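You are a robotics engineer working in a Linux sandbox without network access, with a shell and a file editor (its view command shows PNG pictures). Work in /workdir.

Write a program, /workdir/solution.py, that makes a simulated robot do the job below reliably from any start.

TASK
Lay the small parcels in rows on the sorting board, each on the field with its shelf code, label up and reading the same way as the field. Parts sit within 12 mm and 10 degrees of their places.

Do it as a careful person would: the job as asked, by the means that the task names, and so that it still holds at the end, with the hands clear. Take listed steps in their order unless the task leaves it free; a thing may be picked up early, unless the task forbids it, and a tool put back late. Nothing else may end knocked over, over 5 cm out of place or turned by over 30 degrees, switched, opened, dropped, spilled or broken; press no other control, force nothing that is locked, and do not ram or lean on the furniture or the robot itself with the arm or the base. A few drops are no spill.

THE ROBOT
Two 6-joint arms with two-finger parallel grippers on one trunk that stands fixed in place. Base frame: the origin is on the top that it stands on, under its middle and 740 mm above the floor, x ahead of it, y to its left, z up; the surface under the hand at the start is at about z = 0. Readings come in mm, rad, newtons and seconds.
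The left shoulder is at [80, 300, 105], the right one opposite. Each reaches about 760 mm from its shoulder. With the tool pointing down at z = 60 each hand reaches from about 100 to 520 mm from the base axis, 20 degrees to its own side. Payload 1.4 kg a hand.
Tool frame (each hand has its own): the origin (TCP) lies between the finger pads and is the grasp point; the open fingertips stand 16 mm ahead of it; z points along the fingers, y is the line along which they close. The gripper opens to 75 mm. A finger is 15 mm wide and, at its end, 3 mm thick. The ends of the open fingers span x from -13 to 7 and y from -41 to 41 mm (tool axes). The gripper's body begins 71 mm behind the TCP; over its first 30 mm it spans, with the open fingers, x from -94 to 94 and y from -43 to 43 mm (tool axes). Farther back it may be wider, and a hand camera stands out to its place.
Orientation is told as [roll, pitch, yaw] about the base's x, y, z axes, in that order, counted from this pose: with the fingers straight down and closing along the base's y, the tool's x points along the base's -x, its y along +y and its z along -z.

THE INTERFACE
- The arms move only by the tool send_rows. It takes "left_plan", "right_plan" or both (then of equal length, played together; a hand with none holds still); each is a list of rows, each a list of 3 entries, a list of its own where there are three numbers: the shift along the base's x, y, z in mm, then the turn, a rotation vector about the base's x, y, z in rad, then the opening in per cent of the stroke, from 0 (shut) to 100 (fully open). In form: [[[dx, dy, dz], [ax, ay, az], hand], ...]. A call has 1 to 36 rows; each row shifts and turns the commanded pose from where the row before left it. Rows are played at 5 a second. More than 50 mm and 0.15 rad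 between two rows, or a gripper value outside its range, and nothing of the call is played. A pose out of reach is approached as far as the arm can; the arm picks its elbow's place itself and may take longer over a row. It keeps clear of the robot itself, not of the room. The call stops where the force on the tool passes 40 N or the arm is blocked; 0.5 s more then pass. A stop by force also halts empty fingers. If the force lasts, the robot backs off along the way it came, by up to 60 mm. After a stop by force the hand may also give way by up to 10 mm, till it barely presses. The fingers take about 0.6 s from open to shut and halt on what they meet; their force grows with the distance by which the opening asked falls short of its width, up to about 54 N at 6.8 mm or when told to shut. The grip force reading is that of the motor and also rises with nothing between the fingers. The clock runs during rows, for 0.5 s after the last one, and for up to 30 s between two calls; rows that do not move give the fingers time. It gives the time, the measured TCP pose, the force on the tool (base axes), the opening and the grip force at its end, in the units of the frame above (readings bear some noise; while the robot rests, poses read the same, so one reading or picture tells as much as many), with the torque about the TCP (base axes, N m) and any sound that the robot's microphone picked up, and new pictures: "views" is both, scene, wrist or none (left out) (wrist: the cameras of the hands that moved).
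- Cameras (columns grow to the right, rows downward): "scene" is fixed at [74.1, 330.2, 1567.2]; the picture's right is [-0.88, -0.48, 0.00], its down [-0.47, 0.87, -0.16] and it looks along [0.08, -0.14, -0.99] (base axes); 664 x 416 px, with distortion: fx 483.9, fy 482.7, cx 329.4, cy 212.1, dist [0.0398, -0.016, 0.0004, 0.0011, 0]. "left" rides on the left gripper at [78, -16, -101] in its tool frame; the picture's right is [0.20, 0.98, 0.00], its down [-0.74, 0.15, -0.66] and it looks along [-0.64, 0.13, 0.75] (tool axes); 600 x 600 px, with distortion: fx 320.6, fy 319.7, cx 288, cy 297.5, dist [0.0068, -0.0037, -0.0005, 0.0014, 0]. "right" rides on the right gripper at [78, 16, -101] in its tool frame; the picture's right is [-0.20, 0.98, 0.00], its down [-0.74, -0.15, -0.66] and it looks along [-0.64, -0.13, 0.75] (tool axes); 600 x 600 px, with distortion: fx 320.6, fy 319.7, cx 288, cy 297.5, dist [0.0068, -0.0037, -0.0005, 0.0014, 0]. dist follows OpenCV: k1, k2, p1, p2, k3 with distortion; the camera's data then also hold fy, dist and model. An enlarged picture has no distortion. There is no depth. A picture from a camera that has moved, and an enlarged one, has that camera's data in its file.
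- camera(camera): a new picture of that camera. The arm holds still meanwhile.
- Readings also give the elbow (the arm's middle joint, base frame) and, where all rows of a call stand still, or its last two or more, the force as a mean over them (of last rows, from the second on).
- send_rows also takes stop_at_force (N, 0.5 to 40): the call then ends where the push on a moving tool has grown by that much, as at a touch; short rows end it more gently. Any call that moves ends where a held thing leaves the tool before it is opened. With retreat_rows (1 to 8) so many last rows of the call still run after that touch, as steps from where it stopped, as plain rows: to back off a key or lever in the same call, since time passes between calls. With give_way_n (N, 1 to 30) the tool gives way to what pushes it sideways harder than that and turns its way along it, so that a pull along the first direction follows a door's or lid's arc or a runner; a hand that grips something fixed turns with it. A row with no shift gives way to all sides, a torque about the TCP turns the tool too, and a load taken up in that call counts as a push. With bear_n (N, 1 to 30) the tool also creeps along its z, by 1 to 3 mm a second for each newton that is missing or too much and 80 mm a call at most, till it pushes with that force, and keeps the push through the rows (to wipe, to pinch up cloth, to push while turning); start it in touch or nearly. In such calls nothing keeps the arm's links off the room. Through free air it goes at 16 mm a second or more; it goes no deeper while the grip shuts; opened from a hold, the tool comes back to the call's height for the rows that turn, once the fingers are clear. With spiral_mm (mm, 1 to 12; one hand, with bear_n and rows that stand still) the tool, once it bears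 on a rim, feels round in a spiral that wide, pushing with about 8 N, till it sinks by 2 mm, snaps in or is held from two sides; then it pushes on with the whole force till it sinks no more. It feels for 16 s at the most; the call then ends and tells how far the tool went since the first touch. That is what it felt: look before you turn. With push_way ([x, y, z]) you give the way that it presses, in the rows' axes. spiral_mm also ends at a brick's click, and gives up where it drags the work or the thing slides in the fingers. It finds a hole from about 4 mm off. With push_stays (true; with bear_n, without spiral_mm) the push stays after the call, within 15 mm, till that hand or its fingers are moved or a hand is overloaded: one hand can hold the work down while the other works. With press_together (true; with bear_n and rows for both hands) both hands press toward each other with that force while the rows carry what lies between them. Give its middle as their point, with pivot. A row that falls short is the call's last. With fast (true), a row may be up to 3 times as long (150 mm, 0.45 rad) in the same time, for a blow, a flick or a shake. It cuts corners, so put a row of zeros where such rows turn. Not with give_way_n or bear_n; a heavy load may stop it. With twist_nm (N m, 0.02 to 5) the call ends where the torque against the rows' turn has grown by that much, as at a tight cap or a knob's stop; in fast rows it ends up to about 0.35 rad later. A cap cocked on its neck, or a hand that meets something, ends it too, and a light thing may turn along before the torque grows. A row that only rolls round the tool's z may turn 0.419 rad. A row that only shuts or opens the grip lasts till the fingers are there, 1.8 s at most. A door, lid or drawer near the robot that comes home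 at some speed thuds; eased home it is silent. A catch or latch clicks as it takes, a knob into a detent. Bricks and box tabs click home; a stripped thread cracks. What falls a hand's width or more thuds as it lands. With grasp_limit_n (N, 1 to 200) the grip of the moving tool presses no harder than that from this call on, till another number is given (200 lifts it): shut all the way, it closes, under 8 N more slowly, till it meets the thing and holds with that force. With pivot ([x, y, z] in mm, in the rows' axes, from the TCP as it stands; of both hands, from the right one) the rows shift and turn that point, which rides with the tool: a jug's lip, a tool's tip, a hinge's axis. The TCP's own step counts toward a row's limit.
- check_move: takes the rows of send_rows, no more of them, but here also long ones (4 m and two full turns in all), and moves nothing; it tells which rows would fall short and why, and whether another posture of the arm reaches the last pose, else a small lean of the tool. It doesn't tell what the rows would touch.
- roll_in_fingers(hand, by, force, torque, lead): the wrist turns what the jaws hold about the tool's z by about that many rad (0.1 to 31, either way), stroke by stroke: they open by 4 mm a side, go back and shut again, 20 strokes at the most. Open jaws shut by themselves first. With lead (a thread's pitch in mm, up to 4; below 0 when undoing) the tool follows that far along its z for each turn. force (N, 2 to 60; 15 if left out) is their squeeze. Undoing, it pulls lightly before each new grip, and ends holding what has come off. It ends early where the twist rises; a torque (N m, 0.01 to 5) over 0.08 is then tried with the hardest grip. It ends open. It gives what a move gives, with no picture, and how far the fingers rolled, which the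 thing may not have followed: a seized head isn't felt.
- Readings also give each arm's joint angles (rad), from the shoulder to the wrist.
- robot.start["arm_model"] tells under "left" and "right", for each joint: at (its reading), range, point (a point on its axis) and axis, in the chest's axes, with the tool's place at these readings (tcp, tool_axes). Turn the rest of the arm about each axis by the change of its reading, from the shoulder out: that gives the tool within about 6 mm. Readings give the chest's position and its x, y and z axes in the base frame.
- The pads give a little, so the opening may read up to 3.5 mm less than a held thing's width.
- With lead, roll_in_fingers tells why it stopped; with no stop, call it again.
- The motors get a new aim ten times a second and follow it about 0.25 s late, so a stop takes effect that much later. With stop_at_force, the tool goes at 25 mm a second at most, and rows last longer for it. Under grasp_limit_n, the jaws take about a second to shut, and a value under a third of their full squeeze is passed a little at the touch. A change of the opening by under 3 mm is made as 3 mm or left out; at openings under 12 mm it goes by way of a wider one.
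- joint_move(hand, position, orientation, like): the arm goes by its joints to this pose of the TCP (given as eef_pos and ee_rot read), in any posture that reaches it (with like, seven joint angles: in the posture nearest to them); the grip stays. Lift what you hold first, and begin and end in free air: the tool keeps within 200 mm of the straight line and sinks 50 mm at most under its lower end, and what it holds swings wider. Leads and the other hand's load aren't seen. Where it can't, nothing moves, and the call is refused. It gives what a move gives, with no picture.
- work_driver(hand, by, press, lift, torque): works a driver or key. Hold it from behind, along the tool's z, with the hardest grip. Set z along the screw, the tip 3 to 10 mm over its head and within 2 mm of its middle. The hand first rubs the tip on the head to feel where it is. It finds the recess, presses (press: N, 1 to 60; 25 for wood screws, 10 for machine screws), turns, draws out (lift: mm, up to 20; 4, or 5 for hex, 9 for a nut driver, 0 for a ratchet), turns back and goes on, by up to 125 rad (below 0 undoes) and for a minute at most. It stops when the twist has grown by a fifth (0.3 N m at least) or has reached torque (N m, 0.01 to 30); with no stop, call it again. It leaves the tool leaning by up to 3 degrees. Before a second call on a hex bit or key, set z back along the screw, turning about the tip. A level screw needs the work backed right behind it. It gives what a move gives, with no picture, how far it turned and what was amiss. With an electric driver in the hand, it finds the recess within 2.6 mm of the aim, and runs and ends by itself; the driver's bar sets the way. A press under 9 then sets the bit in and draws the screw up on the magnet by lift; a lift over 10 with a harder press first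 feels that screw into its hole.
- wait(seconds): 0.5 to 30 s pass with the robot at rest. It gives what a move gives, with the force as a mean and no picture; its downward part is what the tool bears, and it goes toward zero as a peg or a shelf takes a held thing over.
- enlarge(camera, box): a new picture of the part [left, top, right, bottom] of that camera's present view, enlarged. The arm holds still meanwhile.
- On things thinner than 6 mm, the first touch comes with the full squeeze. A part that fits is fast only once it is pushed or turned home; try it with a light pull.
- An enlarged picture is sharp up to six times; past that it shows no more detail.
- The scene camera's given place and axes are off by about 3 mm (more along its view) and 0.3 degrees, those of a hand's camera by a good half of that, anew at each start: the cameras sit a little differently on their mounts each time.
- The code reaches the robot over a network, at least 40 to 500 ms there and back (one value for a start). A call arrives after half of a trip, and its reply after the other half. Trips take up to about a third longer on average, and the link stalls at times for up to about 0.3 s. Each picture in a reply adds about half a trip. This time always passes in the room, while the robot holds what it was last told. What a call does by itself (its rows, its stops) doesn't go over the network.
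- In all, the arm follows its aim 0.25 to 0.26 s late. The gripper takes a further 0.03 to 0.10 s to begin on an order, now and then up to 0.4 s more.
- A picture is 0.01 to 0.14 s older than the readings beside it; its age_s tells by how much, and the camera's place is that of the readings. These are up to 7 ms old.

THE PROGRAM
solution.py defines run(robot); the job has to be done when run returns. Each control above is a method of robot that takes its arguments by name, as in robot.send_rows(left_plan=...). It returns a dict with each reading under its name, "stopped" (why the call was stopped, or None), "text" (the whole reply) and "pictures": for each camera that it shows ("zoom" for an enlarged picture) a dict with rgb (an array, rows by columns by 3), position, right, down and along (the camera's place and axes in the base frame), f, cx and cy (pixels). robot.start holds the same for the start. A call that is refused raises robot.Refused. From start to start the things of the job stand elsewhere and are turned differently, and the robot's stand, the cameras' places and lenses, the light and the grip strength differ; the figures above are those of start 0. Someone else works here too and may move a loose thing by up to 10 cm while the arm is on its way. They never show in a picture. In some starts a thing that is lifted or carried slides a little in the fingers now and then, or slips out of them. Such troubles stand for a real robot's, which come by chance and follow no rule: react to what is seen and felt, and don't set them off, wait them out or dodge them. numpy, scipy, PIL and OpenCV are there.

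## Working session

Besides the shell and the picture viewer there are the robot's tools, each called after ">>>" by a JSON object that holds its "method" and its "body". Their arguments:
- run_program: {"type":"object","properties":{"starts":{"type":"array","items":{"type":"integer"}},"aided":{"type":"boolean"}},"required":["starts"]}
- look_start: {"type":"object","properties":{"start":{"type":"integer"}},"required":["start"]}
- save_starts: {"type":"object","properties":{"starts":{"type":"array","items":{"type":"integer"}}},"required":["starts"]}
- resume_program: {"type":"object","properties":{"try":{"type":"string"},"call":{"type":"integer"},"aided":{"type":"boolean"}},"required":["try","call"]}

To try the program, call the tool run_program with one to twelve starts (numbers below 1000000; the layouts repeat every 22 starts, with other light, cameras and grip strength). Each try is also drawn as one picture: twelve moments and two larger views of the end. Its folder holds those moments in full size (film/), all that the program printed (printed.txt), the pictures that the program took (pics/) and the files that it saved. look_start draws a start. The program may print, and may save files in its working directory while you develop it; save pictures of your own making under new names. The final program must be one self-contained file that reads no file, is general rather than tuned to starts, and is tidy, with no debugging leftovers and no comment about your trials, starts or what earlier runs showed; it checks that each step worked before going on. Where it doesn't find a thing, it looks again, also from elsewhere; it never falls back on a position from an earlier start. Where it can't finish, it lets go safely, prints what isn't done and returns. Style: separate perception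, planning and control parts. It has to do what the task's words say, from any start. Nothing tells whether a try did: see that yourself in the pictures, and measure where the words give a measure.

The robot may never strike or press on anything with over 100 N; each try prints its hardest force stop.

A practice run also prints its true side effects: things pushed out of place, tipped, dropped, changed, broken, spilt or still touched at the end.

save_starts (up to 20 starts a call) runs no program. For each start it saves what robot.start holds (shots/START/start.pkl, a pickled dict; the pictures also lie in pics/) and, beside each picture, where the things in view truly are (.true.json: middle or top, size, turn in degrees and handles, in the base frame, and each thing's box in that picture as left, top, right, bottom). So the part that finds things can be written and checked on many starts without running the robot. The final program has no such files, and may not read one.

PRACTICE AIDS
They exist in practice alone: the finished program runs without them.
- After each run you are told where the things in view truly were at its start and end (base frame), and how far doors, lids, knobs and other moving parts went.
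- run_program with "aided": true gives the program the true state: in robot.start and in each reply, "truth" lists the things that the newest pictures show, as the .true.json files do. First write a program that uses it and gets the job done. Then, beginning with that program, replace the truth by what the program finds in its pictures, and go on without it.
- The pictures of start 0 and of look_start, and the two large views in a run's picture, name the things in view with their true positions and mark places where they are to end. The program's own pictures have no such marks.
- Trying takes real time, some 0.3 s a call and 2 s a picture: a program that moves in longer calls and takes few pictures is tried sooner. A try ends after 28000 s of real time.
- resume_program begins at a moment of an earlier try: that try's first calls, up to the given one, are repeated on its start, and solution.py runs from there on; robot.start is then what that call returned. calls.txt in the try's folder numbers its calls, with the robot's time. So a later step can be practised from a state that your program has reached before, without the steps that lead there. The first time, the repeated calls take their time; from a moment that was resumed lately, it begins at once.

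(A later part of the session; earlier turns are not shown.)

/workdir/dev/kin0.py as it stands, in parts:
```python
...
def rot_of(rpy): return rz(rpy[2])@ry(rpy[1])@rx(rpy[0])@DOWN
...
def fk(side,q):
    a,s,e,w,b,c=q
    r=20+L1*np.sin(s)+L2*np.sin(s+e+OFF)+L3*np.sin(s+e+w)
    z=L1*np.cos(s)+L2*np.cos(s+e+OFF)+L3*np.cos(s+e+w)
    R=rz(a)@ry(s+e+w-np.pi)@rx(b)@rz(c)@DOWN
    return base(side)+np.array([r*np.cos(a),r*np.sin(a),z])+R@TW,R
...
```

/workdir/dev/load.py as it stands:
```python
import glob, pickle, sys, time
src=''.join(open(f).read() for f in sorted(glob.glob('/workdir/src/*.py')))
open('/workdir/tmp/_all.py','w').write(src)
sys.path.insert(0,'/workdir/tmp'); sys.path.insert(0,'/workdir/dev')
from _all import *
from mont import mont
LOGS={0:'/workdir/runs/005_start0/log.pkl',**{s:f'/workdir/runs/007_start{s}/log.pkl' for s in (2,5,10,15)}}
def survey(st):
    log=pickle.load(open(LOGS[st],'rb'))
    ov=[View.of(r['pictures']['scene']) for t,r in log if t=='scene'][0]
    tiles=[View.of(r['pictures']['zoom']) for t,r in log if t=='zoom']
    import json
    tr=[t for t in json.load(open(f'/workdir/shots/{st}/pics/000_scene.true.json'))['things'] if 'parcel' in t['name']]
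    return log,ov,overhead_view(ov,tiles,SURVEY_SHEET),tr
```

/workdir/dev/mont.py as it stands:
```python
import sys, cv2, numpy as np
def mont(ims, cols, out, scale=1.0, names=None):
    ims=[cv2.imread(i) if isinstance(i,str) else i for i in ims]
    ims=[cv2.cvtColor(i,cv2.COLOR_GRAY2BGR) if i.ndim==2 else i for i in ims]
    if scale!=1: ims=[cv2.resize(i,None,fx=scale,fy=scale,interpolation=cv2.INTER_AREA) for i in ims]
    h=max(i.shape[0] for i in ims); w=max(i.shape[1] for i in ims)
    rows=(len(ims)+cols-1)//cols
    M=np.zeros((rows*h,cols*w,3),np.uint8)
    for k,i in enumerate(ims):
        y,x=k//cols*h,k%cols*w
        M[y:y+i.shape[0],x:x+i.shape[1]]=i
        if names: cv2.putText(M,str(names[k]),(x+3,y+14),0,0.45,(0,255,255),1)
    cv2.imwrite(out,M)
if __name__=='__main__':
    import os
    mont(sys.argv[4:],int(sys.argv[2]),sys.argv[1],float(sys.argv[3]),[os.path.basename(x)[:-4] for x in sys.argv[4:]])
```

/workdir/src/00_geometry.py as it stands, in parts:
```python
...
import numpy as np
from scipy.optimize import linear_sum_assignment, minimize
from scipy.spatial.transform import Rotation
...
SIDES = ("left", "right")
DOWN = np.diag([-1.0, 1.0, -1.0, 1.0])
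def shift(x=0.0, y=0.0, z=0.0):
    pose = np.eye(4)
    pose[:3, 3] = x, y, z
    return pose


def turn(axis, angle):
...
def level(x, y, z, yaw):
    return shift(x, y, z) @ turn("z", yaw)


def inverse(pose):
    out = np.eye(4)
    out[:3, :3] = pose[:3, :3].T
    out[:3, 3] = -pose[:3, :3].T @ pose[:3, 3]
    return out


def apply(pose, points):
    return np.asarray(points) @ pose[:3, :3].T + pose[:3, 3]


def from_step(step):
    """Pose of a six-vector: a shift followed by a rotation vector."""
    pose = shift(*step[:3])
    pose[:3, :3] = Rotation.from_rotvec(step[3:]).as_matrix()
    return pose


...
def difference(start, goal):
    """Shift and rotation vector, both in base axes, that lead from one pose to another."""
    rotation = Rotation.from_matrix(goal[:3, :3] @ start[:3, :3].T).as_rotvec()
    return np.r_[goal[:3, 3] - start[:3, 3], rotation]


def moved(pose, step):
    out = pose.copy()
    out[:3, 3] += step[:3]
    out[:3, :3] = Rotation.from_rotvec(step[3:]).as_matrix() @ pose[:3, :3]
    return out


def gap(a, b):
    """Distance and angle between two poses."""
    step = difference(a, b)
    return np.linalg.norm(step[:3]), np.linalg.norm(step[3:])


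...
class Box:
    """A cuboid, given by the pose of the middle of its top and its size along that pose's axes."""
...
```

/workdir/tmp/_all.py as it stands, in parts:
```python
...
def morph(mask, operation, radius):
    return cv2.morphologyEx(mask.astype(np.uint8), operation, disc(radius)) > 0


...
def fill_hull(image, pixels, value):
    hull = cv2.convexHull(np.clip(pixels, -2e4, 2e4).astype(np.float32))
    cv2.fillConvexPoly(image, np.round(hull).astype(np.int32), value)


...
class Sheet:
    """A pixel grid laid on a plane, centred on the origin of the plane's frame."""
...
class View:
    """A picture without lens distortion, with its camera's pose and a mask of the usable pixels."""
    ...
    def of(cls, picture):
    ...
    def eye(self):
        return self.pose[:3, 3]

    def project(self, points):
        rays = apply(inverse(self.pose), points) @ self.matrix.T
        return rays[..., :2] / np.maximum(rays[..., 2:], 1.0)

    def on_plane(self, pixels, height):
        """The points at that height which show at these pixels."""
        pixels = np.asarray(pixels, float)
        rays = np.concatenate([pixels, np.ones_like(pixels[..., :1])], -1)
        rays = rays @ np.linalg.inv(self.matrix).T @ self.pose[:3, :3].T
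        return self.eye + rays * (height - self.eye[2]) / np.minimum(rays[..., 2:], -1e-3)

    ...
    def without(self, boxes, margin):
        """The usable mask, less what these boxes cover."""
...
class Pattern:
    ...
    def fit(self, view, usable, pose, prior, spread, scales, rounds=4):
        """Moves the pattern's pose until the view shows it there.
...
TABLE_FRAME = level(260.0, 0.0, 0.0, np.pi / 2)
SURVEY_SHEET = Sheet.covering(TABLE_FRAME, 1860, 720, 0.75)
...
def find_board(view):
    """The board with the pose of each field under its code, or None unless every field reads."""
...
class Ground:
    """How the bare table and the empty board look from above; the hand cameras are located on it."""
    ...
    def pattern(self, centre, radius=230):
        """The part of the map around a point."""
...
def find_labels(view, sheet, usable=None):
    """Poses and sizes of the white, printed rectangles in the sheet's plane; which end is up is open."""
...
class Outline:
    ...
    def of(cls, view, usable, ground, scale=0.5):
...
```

View /workdir/tmp/a.png

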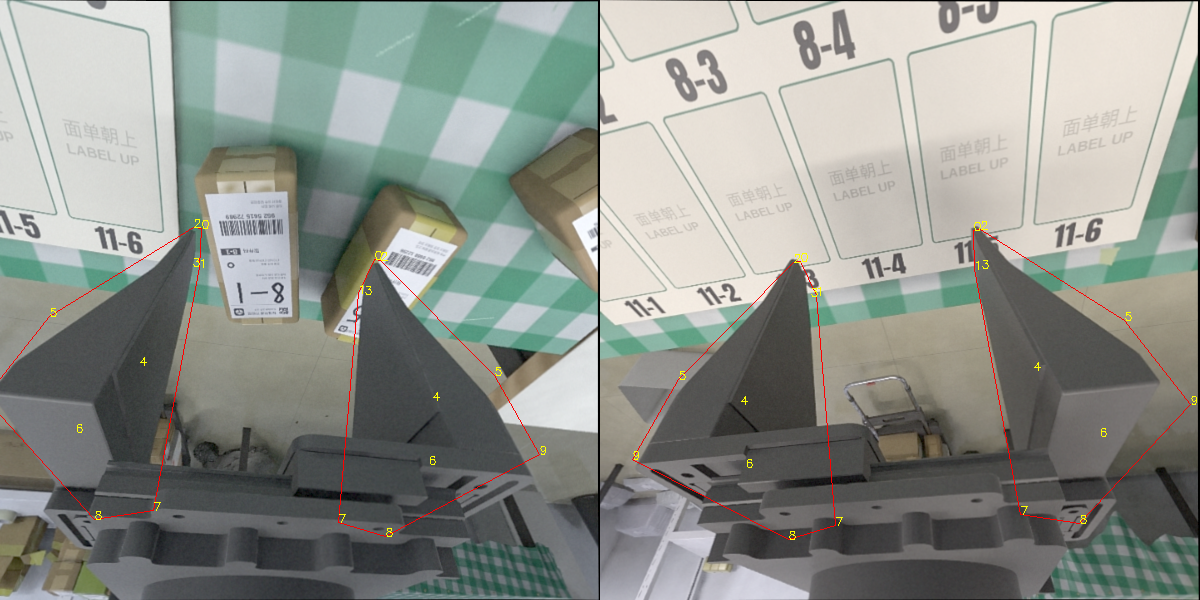

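```bash
cd /workdir; cat > src/05_robot.py <<'E'
# ======================================================================================
# Geometry: the robot
# ======================================================================================

UPPER_ARM, FOREARM, WRIST_LINK, SHOULDER_OFFSET, ELBOW_BEND = 264.1, 252.2, 73.9, 20.0, 0.2399
WRIST_TO_TOOL = shift(44.0, 0.0, 166.4)
MOUNTS = {"left": np.array([60.0, 300.0, 105.0]), "right": np.array([60.0, -300.0, 105.0])}
MIRROR = {"left": 1.0, "right": -1.0}
# Joints: swing, shoulder, elbow, wrist pitch, wrist lean and tool roll.
JOINT_LOW = np.array([-2.58, -1.53, ELBOW_BEND + 0.1, -1.535, -1.535, -2.059])
JOINT_HIGH = np.array([2.58, 2.05, 3.05, 1.535, 1.535, 2.059])
STROKE, TIP = 75.0, 16.0
# A finger's sections: the distance from its end, its span along the tool's x and its thickness.
FINGER = np.array([(0, -13, 7, 3), (15, -25, 7, 6), (30, -37, 8, 9), (45, -49, 8, 14), (60, -61, 8, 25), (82, -78, 8, 27)], float)
TRUNK = [Box(level(0, 0, 40, 0), np.array([112.0, 112.0, 40.0])), Box(level(0, 0, 700, 0), np.array([70.0, 70.0, 700.0]))]
FOOTINGS = [Box(level(*mount[:2], height, 0), np.array([*size, height])) for mount in MOUNTS.values()
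            for size, height in (((76.0, 204.0), 22.0), ((80.0, 80.0), 150.0))]


def link_frames(side, joints):
    """Poses of shoulder, elbow, wrist, hand and tool."""
    swing, shoulder, elbow, pitch, lean, roll = joints
    frames = [shift(*MOUNTS[side]) @ turn("z", swing) @ shift(x=SHOULDER_OFFSET) @ turn("y", shoulder)]
    frames.append(frames[-1] @ shift(z=UPPER_ARM) @ turn("y", elbow - ELBOW_BEND))
    frames.append(frames[-1] @ shift(z=FOREARM) @ turn("y", pitch + ELBOW_BEND))
    frames.append(frames[-1] @ shift(z=WRIST_LINK) @ turn("y", -np.pi) @ turn("x", lean) @ turn("z", roll) @ DOWN)
    return frames + [frames[-1] @ WRIST_TO_TOOL]


def forward(side, joints):
    return link_frames(side, joints)[-1]


def joints_for(side, poses):
    """Joint angles for one or many tool poses; not a number where the arm is too short."""
    hand = poses @ inverse(WRIST_TO_TOOL) @ DOWN
    x, y, z = np.moveaxis(hand[..., :3, 3] - MOUNTS[side], -1, 0)
    swing = np.arctan2(y, x)
    cos, sin = np.cos(swing)[..., None], np.sin(swing)[..., None]
    outward, across = cos * hand[..., 0, :3] + sin * hand[..., 1, :3], cos * hand[..., 1, :3] - sin * hand[..., 0, :3]
    pitch = np.pi + np.arctan2(outward[..., 2], hand[..., 2, 2])
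    r, z = np.hypot(x, y) - SHOULDER_OFFSET - WRIST_LINK * np.sin(pitch), z - WRIST_LINK * np.cos(pitch)
    fold = (r * r + z * z - UPPER_ARM ** 2 - FOREARM ** 2) / (2 * UPPER_ARM * FOREARM)
    fold = np.arccos(np.where(np.abs(fold) < 1, fold, np.nan))
    shoulder = np.arctan2(r, z) - np.arctan2(FOREARM * np.sin(fold), UPPER_ARM + FOREARM * np.cos(fold))
    elbow = fold + ELBOW_BEND
    return np.stack([swing, shoulder, elbow, pitch - shoulder - elbow, -np.arcsin(np.clip(across[..., 2], -1, 1)),
                     np.arctan2(across[..., 0], across[..., 1])], -1)


def joint_room(joints):
    """How far the joints are from their nearest limit."""
    return np.nan_to_num(np.minimum(joints - JOINT_LOW, JOINT_HIGH - joints).min(-1), nan=-1.0)


def finger_points(opening):
    """Points on each finger, in the tool's frame."""
    finger = np.array([(x, opening / 2 + y, TIP - back) for back, low, high, thickness in FINGER
                       for x in np.linspace(low, high, 2 + int((high - low) // 22)) for y in (0.0, thickness)])
    return finger, finger * (1, -1, 1)


def hand_points(side, opening):
    """Points on fingers, body and camera, in the tool's frame."""
    body = list(itertools.product(np.linspace(-94, 6, 5), np.linspace(-43, 43, 4), (-71, -110, -160)))
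    camera = np.array(list(itertools.product((-20, 20), repeat=3))) + (78, -16 * MIRROR[side], -104)
    return np.vstack([*finger_points(opening), body, camera, [(45, -10 * MIRROR[side], -100)]])


def arm_boxes(side, joints):
    """Boxes that enclose an arm."""
    shoulder, elbow, wrist, _, tool = link_frames(side, joints)
    links = ((shoulder, UPPER_ARM), (elbow, FOREARM), (wrist, WRIST_LINK))
    return [Box(frame @ shift(z=length + 42), np.array([100.0, 96.0, length + 84])) for frame, length in links] + [
        Box(tool @ shift(z=TIP), np.array([200.0, 130.0, 200.0]))]


class Calibration:
    """Learns from located pictures where an arm's tool truly is for a pose that its motors read."""

    SPREAD = np.array([4.0, 4.0, 3.0, 0.006, 0.006, 0.008] + [0.035] * 6 + [0.02] * 3)
    NOISE = np.array([1.5, 1.5, 1.5, 0.008, 0.008, 0.008])

    def __init__(self, side):
        self.side, self.samples = side, []
        self.values, self.rest = np.zeros(len(self.SPREAD)), np.zeros(6)

    def _offsets(self, joints, values):
        """What the joints are off by: a fixed part, and the sag under the weight that each one bears."""
        lean = np.cumsum(joints[..., 1:4], -1) - (0, ELBOW_BEND, 0)
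        levers = np.sin(lean) * (UPPER_ARM, FOREARM, 150.0) / 300.0
        offsets = np.broadcast_to(values[6:12], joints.shape).copy()
        offsets[..., 1:4] += values[12:] * np.cumsum(levers[..., ::-1], -1)[..., ::-1]
        return offsets

    def _model(self, joints, values):
        return from_step(values[:6]) @ forward(self.side, joints + self._offsets(joints, values))

    def learn(self, read, true):
        joints = joints_for(self.side, read)
        if np.isnan(joints).any():
            return
        self.samples = self.samples[-23:] + [(joints, true)]

        def errors(values):
            return np.concatenate([difference(self._model(q, values), pose) / self.NOISE for q, pose in self.samples]
                                  + [values / self.SPREAD])

        self.values = least_squares(errors, self.values, x_scale=self.SPREAD, loss="soft_l1", f_scale=2.0, max_nfev=4).x
        self.rest = difference(self._model(joints, self.values), true)

    def true(self, read):
        joints = joints_for(self.side, read)
        if np.isnan(joints).any() or not self.samples:
            return read
        last = self.samples[-1][1]
        nearness = np.exp(-np.sum(np.square(np.divide(gap(read, last), (200.0, 0.8)))))
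        return moved(self._model(joints, self.values), nearness * self.rest)

    def joints(self, poses):
        """About what the joints must read for one or many true poses."""
        joints = joints_for(self.side, inverse(from_step(self.values[:6])) @ poses)
        return joints - self._offsets(joints, self.values)

    def read(self, true):
        """The pose to ask of the motors for a true pose."""
        joints = self.joints(true)
        read = true if np.isnan(joints).any() else forward(self.side, joints)
        return moved(read, difference(self.true(read), true))
E
sed -i 's/from scipy.optimize import linear_sum_assignment, minimize/from scipy.optimize import least_squares, linear_sum_assignment, minimize/' src/00_geometry.py
cat > dev/t_cal.py <<'E'
import sys; sys.path.insert(0,'/workdir/dev')
from load import *
from kin0 import rot_of,q_of
import kin0
q=np.array([.3,.4,1.3,1.1,.2,.5]); p,R=kin0.fk('left',q); print(np.abs(forward('left',q)[:3,3]-p).max(),np.abs(forward('left',q)[:3,:3]-R).max(),joints_for('left',forward('left',q)))
for st in (0,2,5,10,15):
    log,ov,top,tr=survey(st); b=find_board(top)
    sh=Sheet(shift(z=42)@SURVEY_SHEET.pose,SURVEY_SHEET.shape,.75)
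    L=find_labels(top,sh)
    boxes=[Box(p,np.r_[s/.81,42]) for p,s in L]
    g=Ground(top,b,boxes)
    C={s:Calibration(s) for s in SIDES}
    for tag,r in log:
        if tag not in SIDES: continue
        v=View.of(r['pictures'][tag])
        tool=shift(*r[tag+'_eef_pos']); tool[:3,:3]=rot_of(r[tag+'_ee_rot'])
        v.usable[430:]=0
        for f in finger_points(r[tag+'_gripper_width']): fill_hull(v.usable,v.project(apply(tool,f)),0)
        v.usable=morph(v.usable,cv2.MORPH_ERODE,5).astype(np.uint8)
        guess=C[tag].true(tool); v.pose=guess@inverse(tool)@v.pose
        us=v.without(boxes+[b.rail],4)
        pat=g.pattern(v.on_plane([300,180],0))
        off=apply(inverse(TABLE_FRAME),tool[:3,3]*[1,1,0]); pat.points=pat.points-off.astype(np.float32); P=TABLE_FRAME@shift(*off)
        pose,ag,area,info=pat.fit(v,us,P,P,np.array([20,20,10,.1,.1,.1]),(5,3,1.5),8)
        true=P@inverse(pose)@guess
        d=difference(guess,true); t0=time.time()
        if ag>0.68: C[tag].learn(tool,true)
        rest=C[tag].rest
        sd=np.sqrt(np.diag(np.linalg.inv(info+1e-6*np.eye(6))))
        print(st,tag[0],np.round(r[tag+'_eef_pos']),'ag %.2f area %d'%(ag,area/100),'pred',d[:3].round(1),np.degrees(d[3:]).round(1),'rest',rest[:3].round(1),np.degrees(rest[3:]).round(1),'sd',sd[:3].round(2),np.degrees(sd[3:]).round(2),'t %.2f'%(time.time()-t0))
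    for s in SIDES: print(s,C[s].values[:3].round(1),np.degrees(C[s].values[3:]).round(1))
E
python3 dev/t_cal.py
```

```text
5.684341886080802e-14 1.6653345369377348e-16 [0.3 0.4 1.3 1.1 0.2 0.5]
0 l [300. 500. 120.] ag 0.82 area 599 pred [ 7.2 -5.9 -1.2] [-2.6 -1.1  1.6] rest [0.1 0.  0.1] [-0.1 -0.   0.7] sd [0.32 0.3  0.75] [0.15 0.23 0.1 ] t 0.01
0 l [301. 501. 119.] ag 0.75 area 608 pred [-0.3  0.6 -0.2] [-0.3  0.3  0.9] rest [ 0.2  0.3 -0. ] [-0.2  0.2  0.1] sd [0.25 0.28 0.43] [0.15 0.12 0.11] t 0.02
0 l [301. 499. 119.] ag 0.79 area 751 pred [ 0.2 -3.3  0.6] [-0.2 -0.  -0.4] rest [ 0.2 -1.9  0.4] [-0.1 -0.  -0.2] sd [0.25 0.27 0.41] [0.12 0.12 0.09] t 0.02
0 l [397. 502. 121.] ag 0.87 area 407 pred [-1.6  2.9  1. ] [ 0.  -0.4  0.3] rest [-1.2  1.1 -0.1] [ 0.  -0.2  0.2] sd [0.33 0.3  0.4 ] [0.36 0.16 0.12] t 0.03
0 l [203. 599. 118.] ag 0.89 area 615 pred [ 3.2 -1.7 -1. ] [-0.4  0.  -0.3] rest [ 1.6 -1.  -0.6] [-0.2 -0.  -0.2] sd [0.21 0.26 0.35] [0.16 0.28 0.09] t 0.03
0 l [198. 452. 122.] ag 0.80 area 741 pred [-2.   1.1  1.1] [ 0.2 -0.1  0.2] rest [-0.8  0.3  0.4] [ 0.  -0.1  0.1] sd [0.23 0.24 0.39] [0.11 0.15 0.08] t 0.04
0 l [391. 299. 120.] ag 0.85 area 557 pred [ 1.2  0.1 -1. ] [0.4 0.3 0.2] rest [ 0.5  0.  -0.4] [0.2 0.2 0.2] sd [0.18 0.29 0.46] [0.34 0.21 0.11] t 0.05
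0 l [390. 151. 120.] ag 0.89 area 724 pred [ 0.5  1.1 -0.9] [ 0.  -0.1 -0.2] rest [ 0.3  0.6 -0.6] [ 0.1 -0.  -0.1] sd [0.16 0.22 0.25] [0.24 0.11 0.08] t 0.05
0 l [390.  49. 101.] ag 0.90 area 674 pred [ 0.4  0.4 -1.7] [ 0.4 -0.3  0.3] rest [ 0.3  0.6 -1.1] [ 0.3 -0.3  0.2] sd [0.16 0.24 0.27] [0.24 0.1  0.09] t 0.06
0 l [390.  49.  96.] ag 0.80 area 699 pred [ 1.2  2.6 -1.4] [-0.3  0.   0.2] rest [ 0.8  1.9 -1.1] [-0.2 -0.1  0.2] sd [0.22 0.24 0.41] [0.14 0.14 0.1 ] t 0.07
0 l [250. 149. 123.] ag 0.89 area 909 pred [-0.   0.6 -0.4] [ 0.1  0.1 -0.1] rest [ 0.1  0.4 -0.2] [ 0.   0.  -0.1] sd [0.15 0.22 0.25] [0.12 0.09 0.06] t 0.08
0 l [250. 149. 119.] ag 0.75 area 951 pred [ 0.8 -0.6  0.9] [ 0.3  0.4 -0.1] rest [ 0.6 -0.3  0.8] [ 0.2  0.4 -0.1] sd [0.17 0.24 0.36] [0.13 0.14 0.08] t 0.09
0 l [249. 153. 120.] ag 0.93 area 925 pred [2.3 0.7 0.9] [0.2 0.3 0.2] rest [2.  0.7 0.7] [0.2 0.3 0.2] sd [0.16 0.23 0.32] [0.1  0.11 0.07] t 0.09
0 l [252.  -0. 123.] ag 0.80 area 770 pred [-0.8  0.4 -1.5] [-0.2 -0.1 -0.2] rest [ 0.2  0.6 -0.9] [-0.1  0.  -0.1] sd [0.19 0.26 0.37] [0.13 0.15 0.08] t 0.10
0 l [249.  -2. 116.] ag 0.84 area 868 pred [-0.6 -0.4 -0.8] [ 0.4 -0.2 -0.1] rest [-0.5 -0.3 -0.6] [ 0.3 -0.2 -0.1] sd [0.16 0.26 0.35] [0.12 0.12 0.07] t 0.11
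0 l [250.   0.  72.] ag 0.87 area 670 pred [-0.7 -0.1 -0.3] [ 0.1 -0.3  0. ] rest [-1.  -0.4 -0.8] [ 0.3 -0.4 -0.1] sd [0.18 0.3  0.34] [0.13 0.12 0.08] t 0.11
0 l [329. 100. 125.] ag 0.93 area 894 pred [ 0.9 -0.2  0.2] [0.  0.1 0.3] rest [ 0.3 -0.4 -0.2] [ 0.2 -0.2  0.2] sd [0.14 0.2  0.24] [0.15 0.09 0.07] t 0.12
0 r [ 329. -111.  142.] ag 0.18 area 1324 pred [-8.6  7.6 19.6] [-2.9 -2.  -0.4] rest [0. 0. 0.] [0. 0. 0.] sd [1.23 1.64 1.46] [0.2  0.18 0.27] t 0.00
0 r [230. -99. 138.] ag 0.64 area 1317 pred [  7.   55.1 -14.4] [-3.3  4.1 -1.4] rest [0. 0. 0.] [0. 0. 0.] sd [0.38 0.51 0.44] [0.06 0.07 0.1 ] t 0.00
0 r [ 328. -109.  139.] ag 0.18 area 1316 pred [-8.9 10.  14.4] [-2.4 -1.6  0. ] rest [0. 0. 0.] [0. 0. 0.] sd [1.15 1.48 1.26] [0.19 0.16 0.25] t 0.00
0 r [ 301. -199.  121.] ag 0.83 area 670 pred [ 4.9 -5.5 -1.3] [-2.   3.5 -1.6] rest [ 1.4 -1.5  1.7] [-0.5  1.6 -0.1] sd [0.24 0.25 0.38] [0.22 0.17 0.09] t 0.01
0 r [ 300. -202.  119.] ag 0.81 area 696 pred [ 2.3 -5.5  0.9] [-1.1  2.6 -0.5] rest [ 0.6 -1.5  0. ] [-0.2  0.8 -0.2] sd [0.26 0.24 0.5 ] [0.13 0.15 0.09] t 0.02
0 r [ 301. -349.  119.] ag 0.89 area 535 pred [5.6 9.  1.5] [ 0.6 -0.3  0.1] rest [1.  1.3 1.1] [ 0.2 -0.1  0.1] sd [0.24 0.27 0.39] [0.13 0.27 0.09] t 0.02
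0 r [ 398. -351.  121.] ag 0.90 area 369 pred [0.4 1.3 1.8] [-0.  -0.5 -0.3] rest [0.2 0.6 0.2] [ 0.  -0.2 -0.2] sd [0.32 0.3  0.56] [0.48 0.33 0.15] t 0.03
left [ 8.2  1.  -1.7] [ 0.3 -0.4 -0.3  1.3 -0.2  0.8  0.4 -2.7  0.6  0.4  0.2 -0. ]
right [18.  -1.4  0.8] [-0.4 -0.1  0.5 -0.7  0.7  0.8  2.9  0.  -1.5 -0.3  0.2 -0. ]
2 l [217.  92. 117.] ag 0.77 area 625 pred [-5.4  1.1 -1.7] [-0.8 -0.4  1.9] rest [-0.3  0.1 -0.2] [-0.1 -0.1  0.1] sd [0.25 0.29 0.42] [0.24 0.13 0.1 ] t 0.01
2 l [372. 176. 114.] ag 0.87 area 461 pred [ 2.2  1.6 -2.2] [-0.7 -0.8 -0.4] rest [ 0.5  0.1 -0.8] [-0.4 -0.5 -0.2] sd [0.3  0.29 0.49] [0.3  0.12 0.1 ] t 0.02
2 l [261. 306. 115.] ag 0.88 area 431 pred [ 0.6 -0.8  4.9] [-0.8 -0.2 -0.2] rest [ 0.2 -0.6  1.9] [-0.6 -0.1 -0.2] sd [0.32 0.32 0.57] [0.17 0.27 0.12] t 0.02
2 l [237. 121. 110.] ag 0.71 area 523 pred [-0.8  1.4 -1.2] [ 0.7 -0.1  0.2] rest [-0.5  0.7 -0.2] [ 0.3 -0.1  0.1] sd [0.33 0.33 0.43] [0.27 0.2  0.13] t 0.03
2 l [382. 120. 110.] ag 0.86 area 463 pred [-0.5 -0.8 -0.3] [-0.4 -0.2 -0.4] rest [-0.5 -0.2 -0.4] [-0.2 -0.2 -0.2] sd [0.31 0.27 0.33] [0.28 0.14 0.11] t 0.04
2 r [ 426. -454.  116.] ag 0.74 area 591 pred [-6.1 -1.6 -2.2] [ 0.6 -2.6  3.7] rest [-2.3 -0.3 -1.3] [ 0.  -1.3 -1.2] sd [0.27 0.26 0.33] [0.35 0.16 0.11] t 0.01
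2 r [ 253. -675.  116.] ag 0.91 area 478 pred [-4.4 -0.6 -0.2] [-0.1 -0.6 -1. ] rest [-0.8 -0.2  0.1] [0.2 0.  0.1] sd [0.29 0.33 0.64] [0.17 0.25 0.12] t 0.01
2 r [ 240. -122.  107.] ag 0.91 area 783 pred [3.3 6.7 2.5] [-0.9 -0.6  0.2] rest [ 0.2 -0.6 -0.1] [-0.4 -0.3  0.1] sd [0.17 0.25 0.26] [0.13 0.1  0.08] t 0.02
2 r [ 378. -117.  113.] ag 0.88 area 717 pred [-1.   0.7 -0.5] [-0.2 -0.1  0. ] rest [-0.4  0.8 -0.4] [-0.3 -0.2  0.1] sd [0.16 0.23 0.28] [0.22 0.1  0.08] t 0.03
left [-3.   4.2 -0.9] [ 0.1 -0.5  0.3  0.  -0.7  0.7 -1.4 -1.   1.3  0.4  0.2  0. ]
right [-8.4  4.3 -1.9] [-0.  -0.5 -0.4  0.1  0.3 -0.  -1.4  0.9  4.   0.  -0.   0. ]
5 l [249. 486. 118.] ag 0.77 area 856 pred [-8.6 -3.4 -3.1] [-1.4  0.6 -2.2] rest [-0.2  4.4  0.6] [ 0.3 -0.1 -0.1] sd [0.21 0.27 0.35] [0.11 0.1  0.08] t 0.01
5 l [240. 121. 108.] ag 0.89 area 767 pred [ 9.1  0.  -0.6] [ 0.9 -2.   0.1] rest [ 1.5  0.1 -0.6] [ 0.3 -1.   0.1] sd [0.18 0.26 0.33] [0.14 0.11 0.08] t 0.02
5 l [378. 118. 109.] ag 0.82 area 727 pred [ 0.6 -2.  -0.4] [ 0.2 -0.4 -0.1] rest [ 0.3 -1.  -0.6] [ 0.1 -0.4 -0.1] sd [0.16 0.27 0.32] [0.23 0.12 0.1 ] t 0.02
5 r [ 415. -172.  116.] ag 0.76 area 461 pred [-3.5  5.9 -2.9] [-0.7 -1.8 -4.6] rest [-1.7  1.5 -0.9] [-0.3 -1.2 -1.6] sd [0.35 0.3  0.43] [0.47 0.16 0.13] t 0.01
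5 r [ 382. -285.  113.] ag 0.87 area 315 pred [ 0.5 -3.3  0.3] [-0.1 -0.9 -1.4] rest [-0.  -1.7  0.4] [0.2 0.  0.1] sd [0.35 0.35 0.62] [0.49 0.58 0.2 ] t 0.01
5 r [ 240. -122.  112.] ag 0.90 area 591 pred [ 0.1 -1.4 -2.2] [-0.6 -0.2 -0.1] rest [ 0.3 -0.3 -0.8] [-0.3 -0.2 -0.1] sd [0.27 0.27 0.4 ] [0.18 0.12 0.09] t 0.02
5 r [ 378. -119.  109.] ag 0.82 area 504 pred [-0.1 -0.  -0.7] [ 0.1 -0.1  0.2] rest [ 0.  -0.1 -0.8] [-0.  -0.2  0.1] sd [0.25 0.26 0.39] [0.3  0.14 0.11] t 0.03
left [ 0.2 -1.9 -0.1] [ 0.  -0.6 -0.   0.4  0.3  0.8 -0.1  1.  -2.4  0.1  0.2  0. ]
right [-4.2 -0.7 -1.4] [-0.1 -0.3 -0.2  0.7  0.   0.6 -1.9 -1.1 -4.9 -0.1  0.2 -0. ]
10 l [158. 102. 118.] ag 0.73 area 813 pred [-9.7 -3.  -3.8] [ 0.8 -0.1 -0.8] rest [-0.3 -0.1 -0.1] [ 0.  -0.1  0. ] sd [0.23 0.25 0.38] [0.14 0.12 0.09] t 0.01
10 l [423. 198. 116.] ag 0.77 area 332 pred [-1.8 12.7  3.2] [-0.4 -0.3  0. ] rest [0.2 0.8 0.6] [-0.   0.2 -0. ] sd [0.54 0.35 0.62] [0.87 0.24 0.16] t 0.02
10 l [356. 304. 112.] ag 0.87 area 372 pred [-3.   1.3 -0.9] [ 0.6 -1.  -0.2] rest [-1.1  0.7 -0.6] [ 0.3 -0.6 -0.1] sd [0.3  0.37 0.6 ] [0.27 0.39 0.15] t 0.02
10 l [241. 119. 112.] ag 0.84 area 542 pred [-0.9  1.3 -0.7] [ 0.1 -0.4  0. ] rest [-0.6  0.8 -0.5] [ 0.1 -0.4  0. ] sd [0.23 0.29 0.4 ] [0.19 0.15 0.1 ] t 0.03
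10 l [377. 120. 110.] ag 0.92 area 475 pred [-0.4 -1.5  0.1] [-0.2 -0.1 -0.1] rest [-0.5 -0.7 -0.2] [-0.1 -0.2 -0. ] sd [0.24 0.24 0.3 ] [0.27 0.12 0.09] t 0.04
10 r [ 376. -438.  117.] ag 0.74 area 612 pred [-9.3  3.  -0.1] [2.2 0.5 0.3] rest [-0.2 -0.1  0. ] [ 0.1 -0.1  0. ] sd [0.22 0.29 0.37] [0.28 0.14 0.1 ] t 0.01
10 r [ 144. -493.  116.] ag 0.92 area 679 pred [-2.4  0.4  1. ] [ 0.5 -0.3 -0.3] rest [-1.   0.1  0.2] [ 0.3 -0.2 -0.1] sd [0.22 0.23 0.33] [0.13 0.1  0.07] t 0.02
10 r [ 239. -124.  107.] ag 0.91 area 805 pred [ 0.1 -1.6 -2.2] [-1.6 -0.7 -0.2] rest [ 0.  -0.2 -0.5] [-0.6 -0.3 -0.2] sd [0.16 0.24 0.26] [0.11 0.1  0.07] t 0.02
10 r [ 380. -117.  109.] ag 0.90 area 713 pred [-0.1  1.  -0.5] [-0.1  0.1 -0. ] rest [-0.   0.4 -0.3] [-0.2 -0.1 -0.1] sd [0.15 0.22 0.25] [0.23 0.1  0.08] t 0.03
left [-8.9 -1.4 -0.1] [ 0.2 -0.2  0.4 -0.3  0.6  0.7 -1.1  0.2 -1.  -0.3  0.2  0. ]
right [-1.1  0.5  0.2] [-0.2 -0.8 -0.1 -0.5  0.4  0.9  0.6  1.2  0.6  0.2  0.2 -0. ]
15 l [256. 266. 116.] ag 0.74 area 851 pred [ 3.5  4.7 -0.7] [2.5 1.3 0.9] rest [ 0.3 -1.   0.1] [0.1 0.1 0. ] sd [0.24 0.28 0.47] [0.11 0.16 0.09] t 0.01
15 l [374. 392. 116.] ag 0.83 area 445 pred [  1.3 -10.9   4.8] [-0.4 -0.3 -0.9] rest [-0.7 -1.4 -0.1] [-0.2 -0.1 -0.4] sd [0.3  0.31 0.42] [0.3  0.15 0.11] t 0.02
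15 l [205. 532. 114.] ag 0.91 area 500 pred [ 0.2 -2.6 -2.1] [-0.7 -0.2 -0.1] rest [ 0.1 -0.5 -0.9] [-0.2 -0.2 -0.1] sd [0.24 0.27 0.36] [0.23 0.37 0.11] t 0.02
15 l [240. 119. 111.] ag 0.82 area 842 pred [ 0.8 -0.5 -0. ] [0.6 0.  0.1] rest [ 0.3 -0.2  0.2] [0.4 0.  0.1] sd [0.17 0.24 0.35] [0.13 0.1  0.07] t 0.03
15 l [380. 120. 110.] ag 0.88 area 606 pred [-0.3  0.4 -1.7] [-0.6 -0.2 -0.2] rest [-0.1  0.2 -0.9] [-0.3 -0.2 -0.1] sd [0.17 0.25 0.31] [0.27 0.18 0.11] t 0.04
15 r [ 377. -228.  117.] ag 0.81 area 685 pred [-2.2 -0.1 -0.2] [ 2.4 -1.2 -2.4] rest [-0.3  0.  -0.3] [ 0.8 -0.1 -0.1] sd [0.2  0.23 0.3 ] [0.24 0.11 0.08] t 0.01
15 r [ 308. -449.  113.] ag 0.86 area 416 pred [ 2.5 -1.7  1.8] [ 1.1 -0.8 -0.3] rest [ 0.5 -0.2  0.8] [ 0.4 -0.1 -0.1] sd [0.3  0.36 0.64] [0.25 0.26 0.14] t 0.02
15 r [ 197. -490.  115.] ag 0.92 area 418 pred [-0.2 -4.4 -0.5] [ 0.3 -1.   0.2] rest [-0.  -1.3 -0.6] [ 0.1 -0.6  0.2] sd [0.27 0.35 0.45] [0.18 0.52 0.12] t 0.02
15 r [ 238. -120.  110.] ag 0.90 area 866 pred [ 1.1 -0.7 -2. ] [-0.6 -0.  -0.3] rest [ 0.5 -0.3 -0.8] [-0.2 -0.  -0.2] sd [0.15 0.22 0.28] [0.11 0.09 0.06] t 0.03
15 r [ 379. -119.  111.] ag 0.74 area 684 pred [-1.7  0.5 -1.3] [-0.2 -0.4  0.1] rest [-0.9  0.  -1. ] [-0.2 -0.4 -0. ] sd [0.16 0.27 0.35] [0.26 0.16 0.1 ] t 0.04
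left [ 8.1 -1.8  0.1] [-0.  -0.3 -0.5 -0.2  0.3  0.7  1.2  1.6  1.1  0.1  0.2 -0. ]
right [-4.  -4.5 -1.4] [-0.2 -0.6 -0.3 -0.5  0.3  0.1 -1.6  2.4 -1.7  0.2  0.  -0. ]
```

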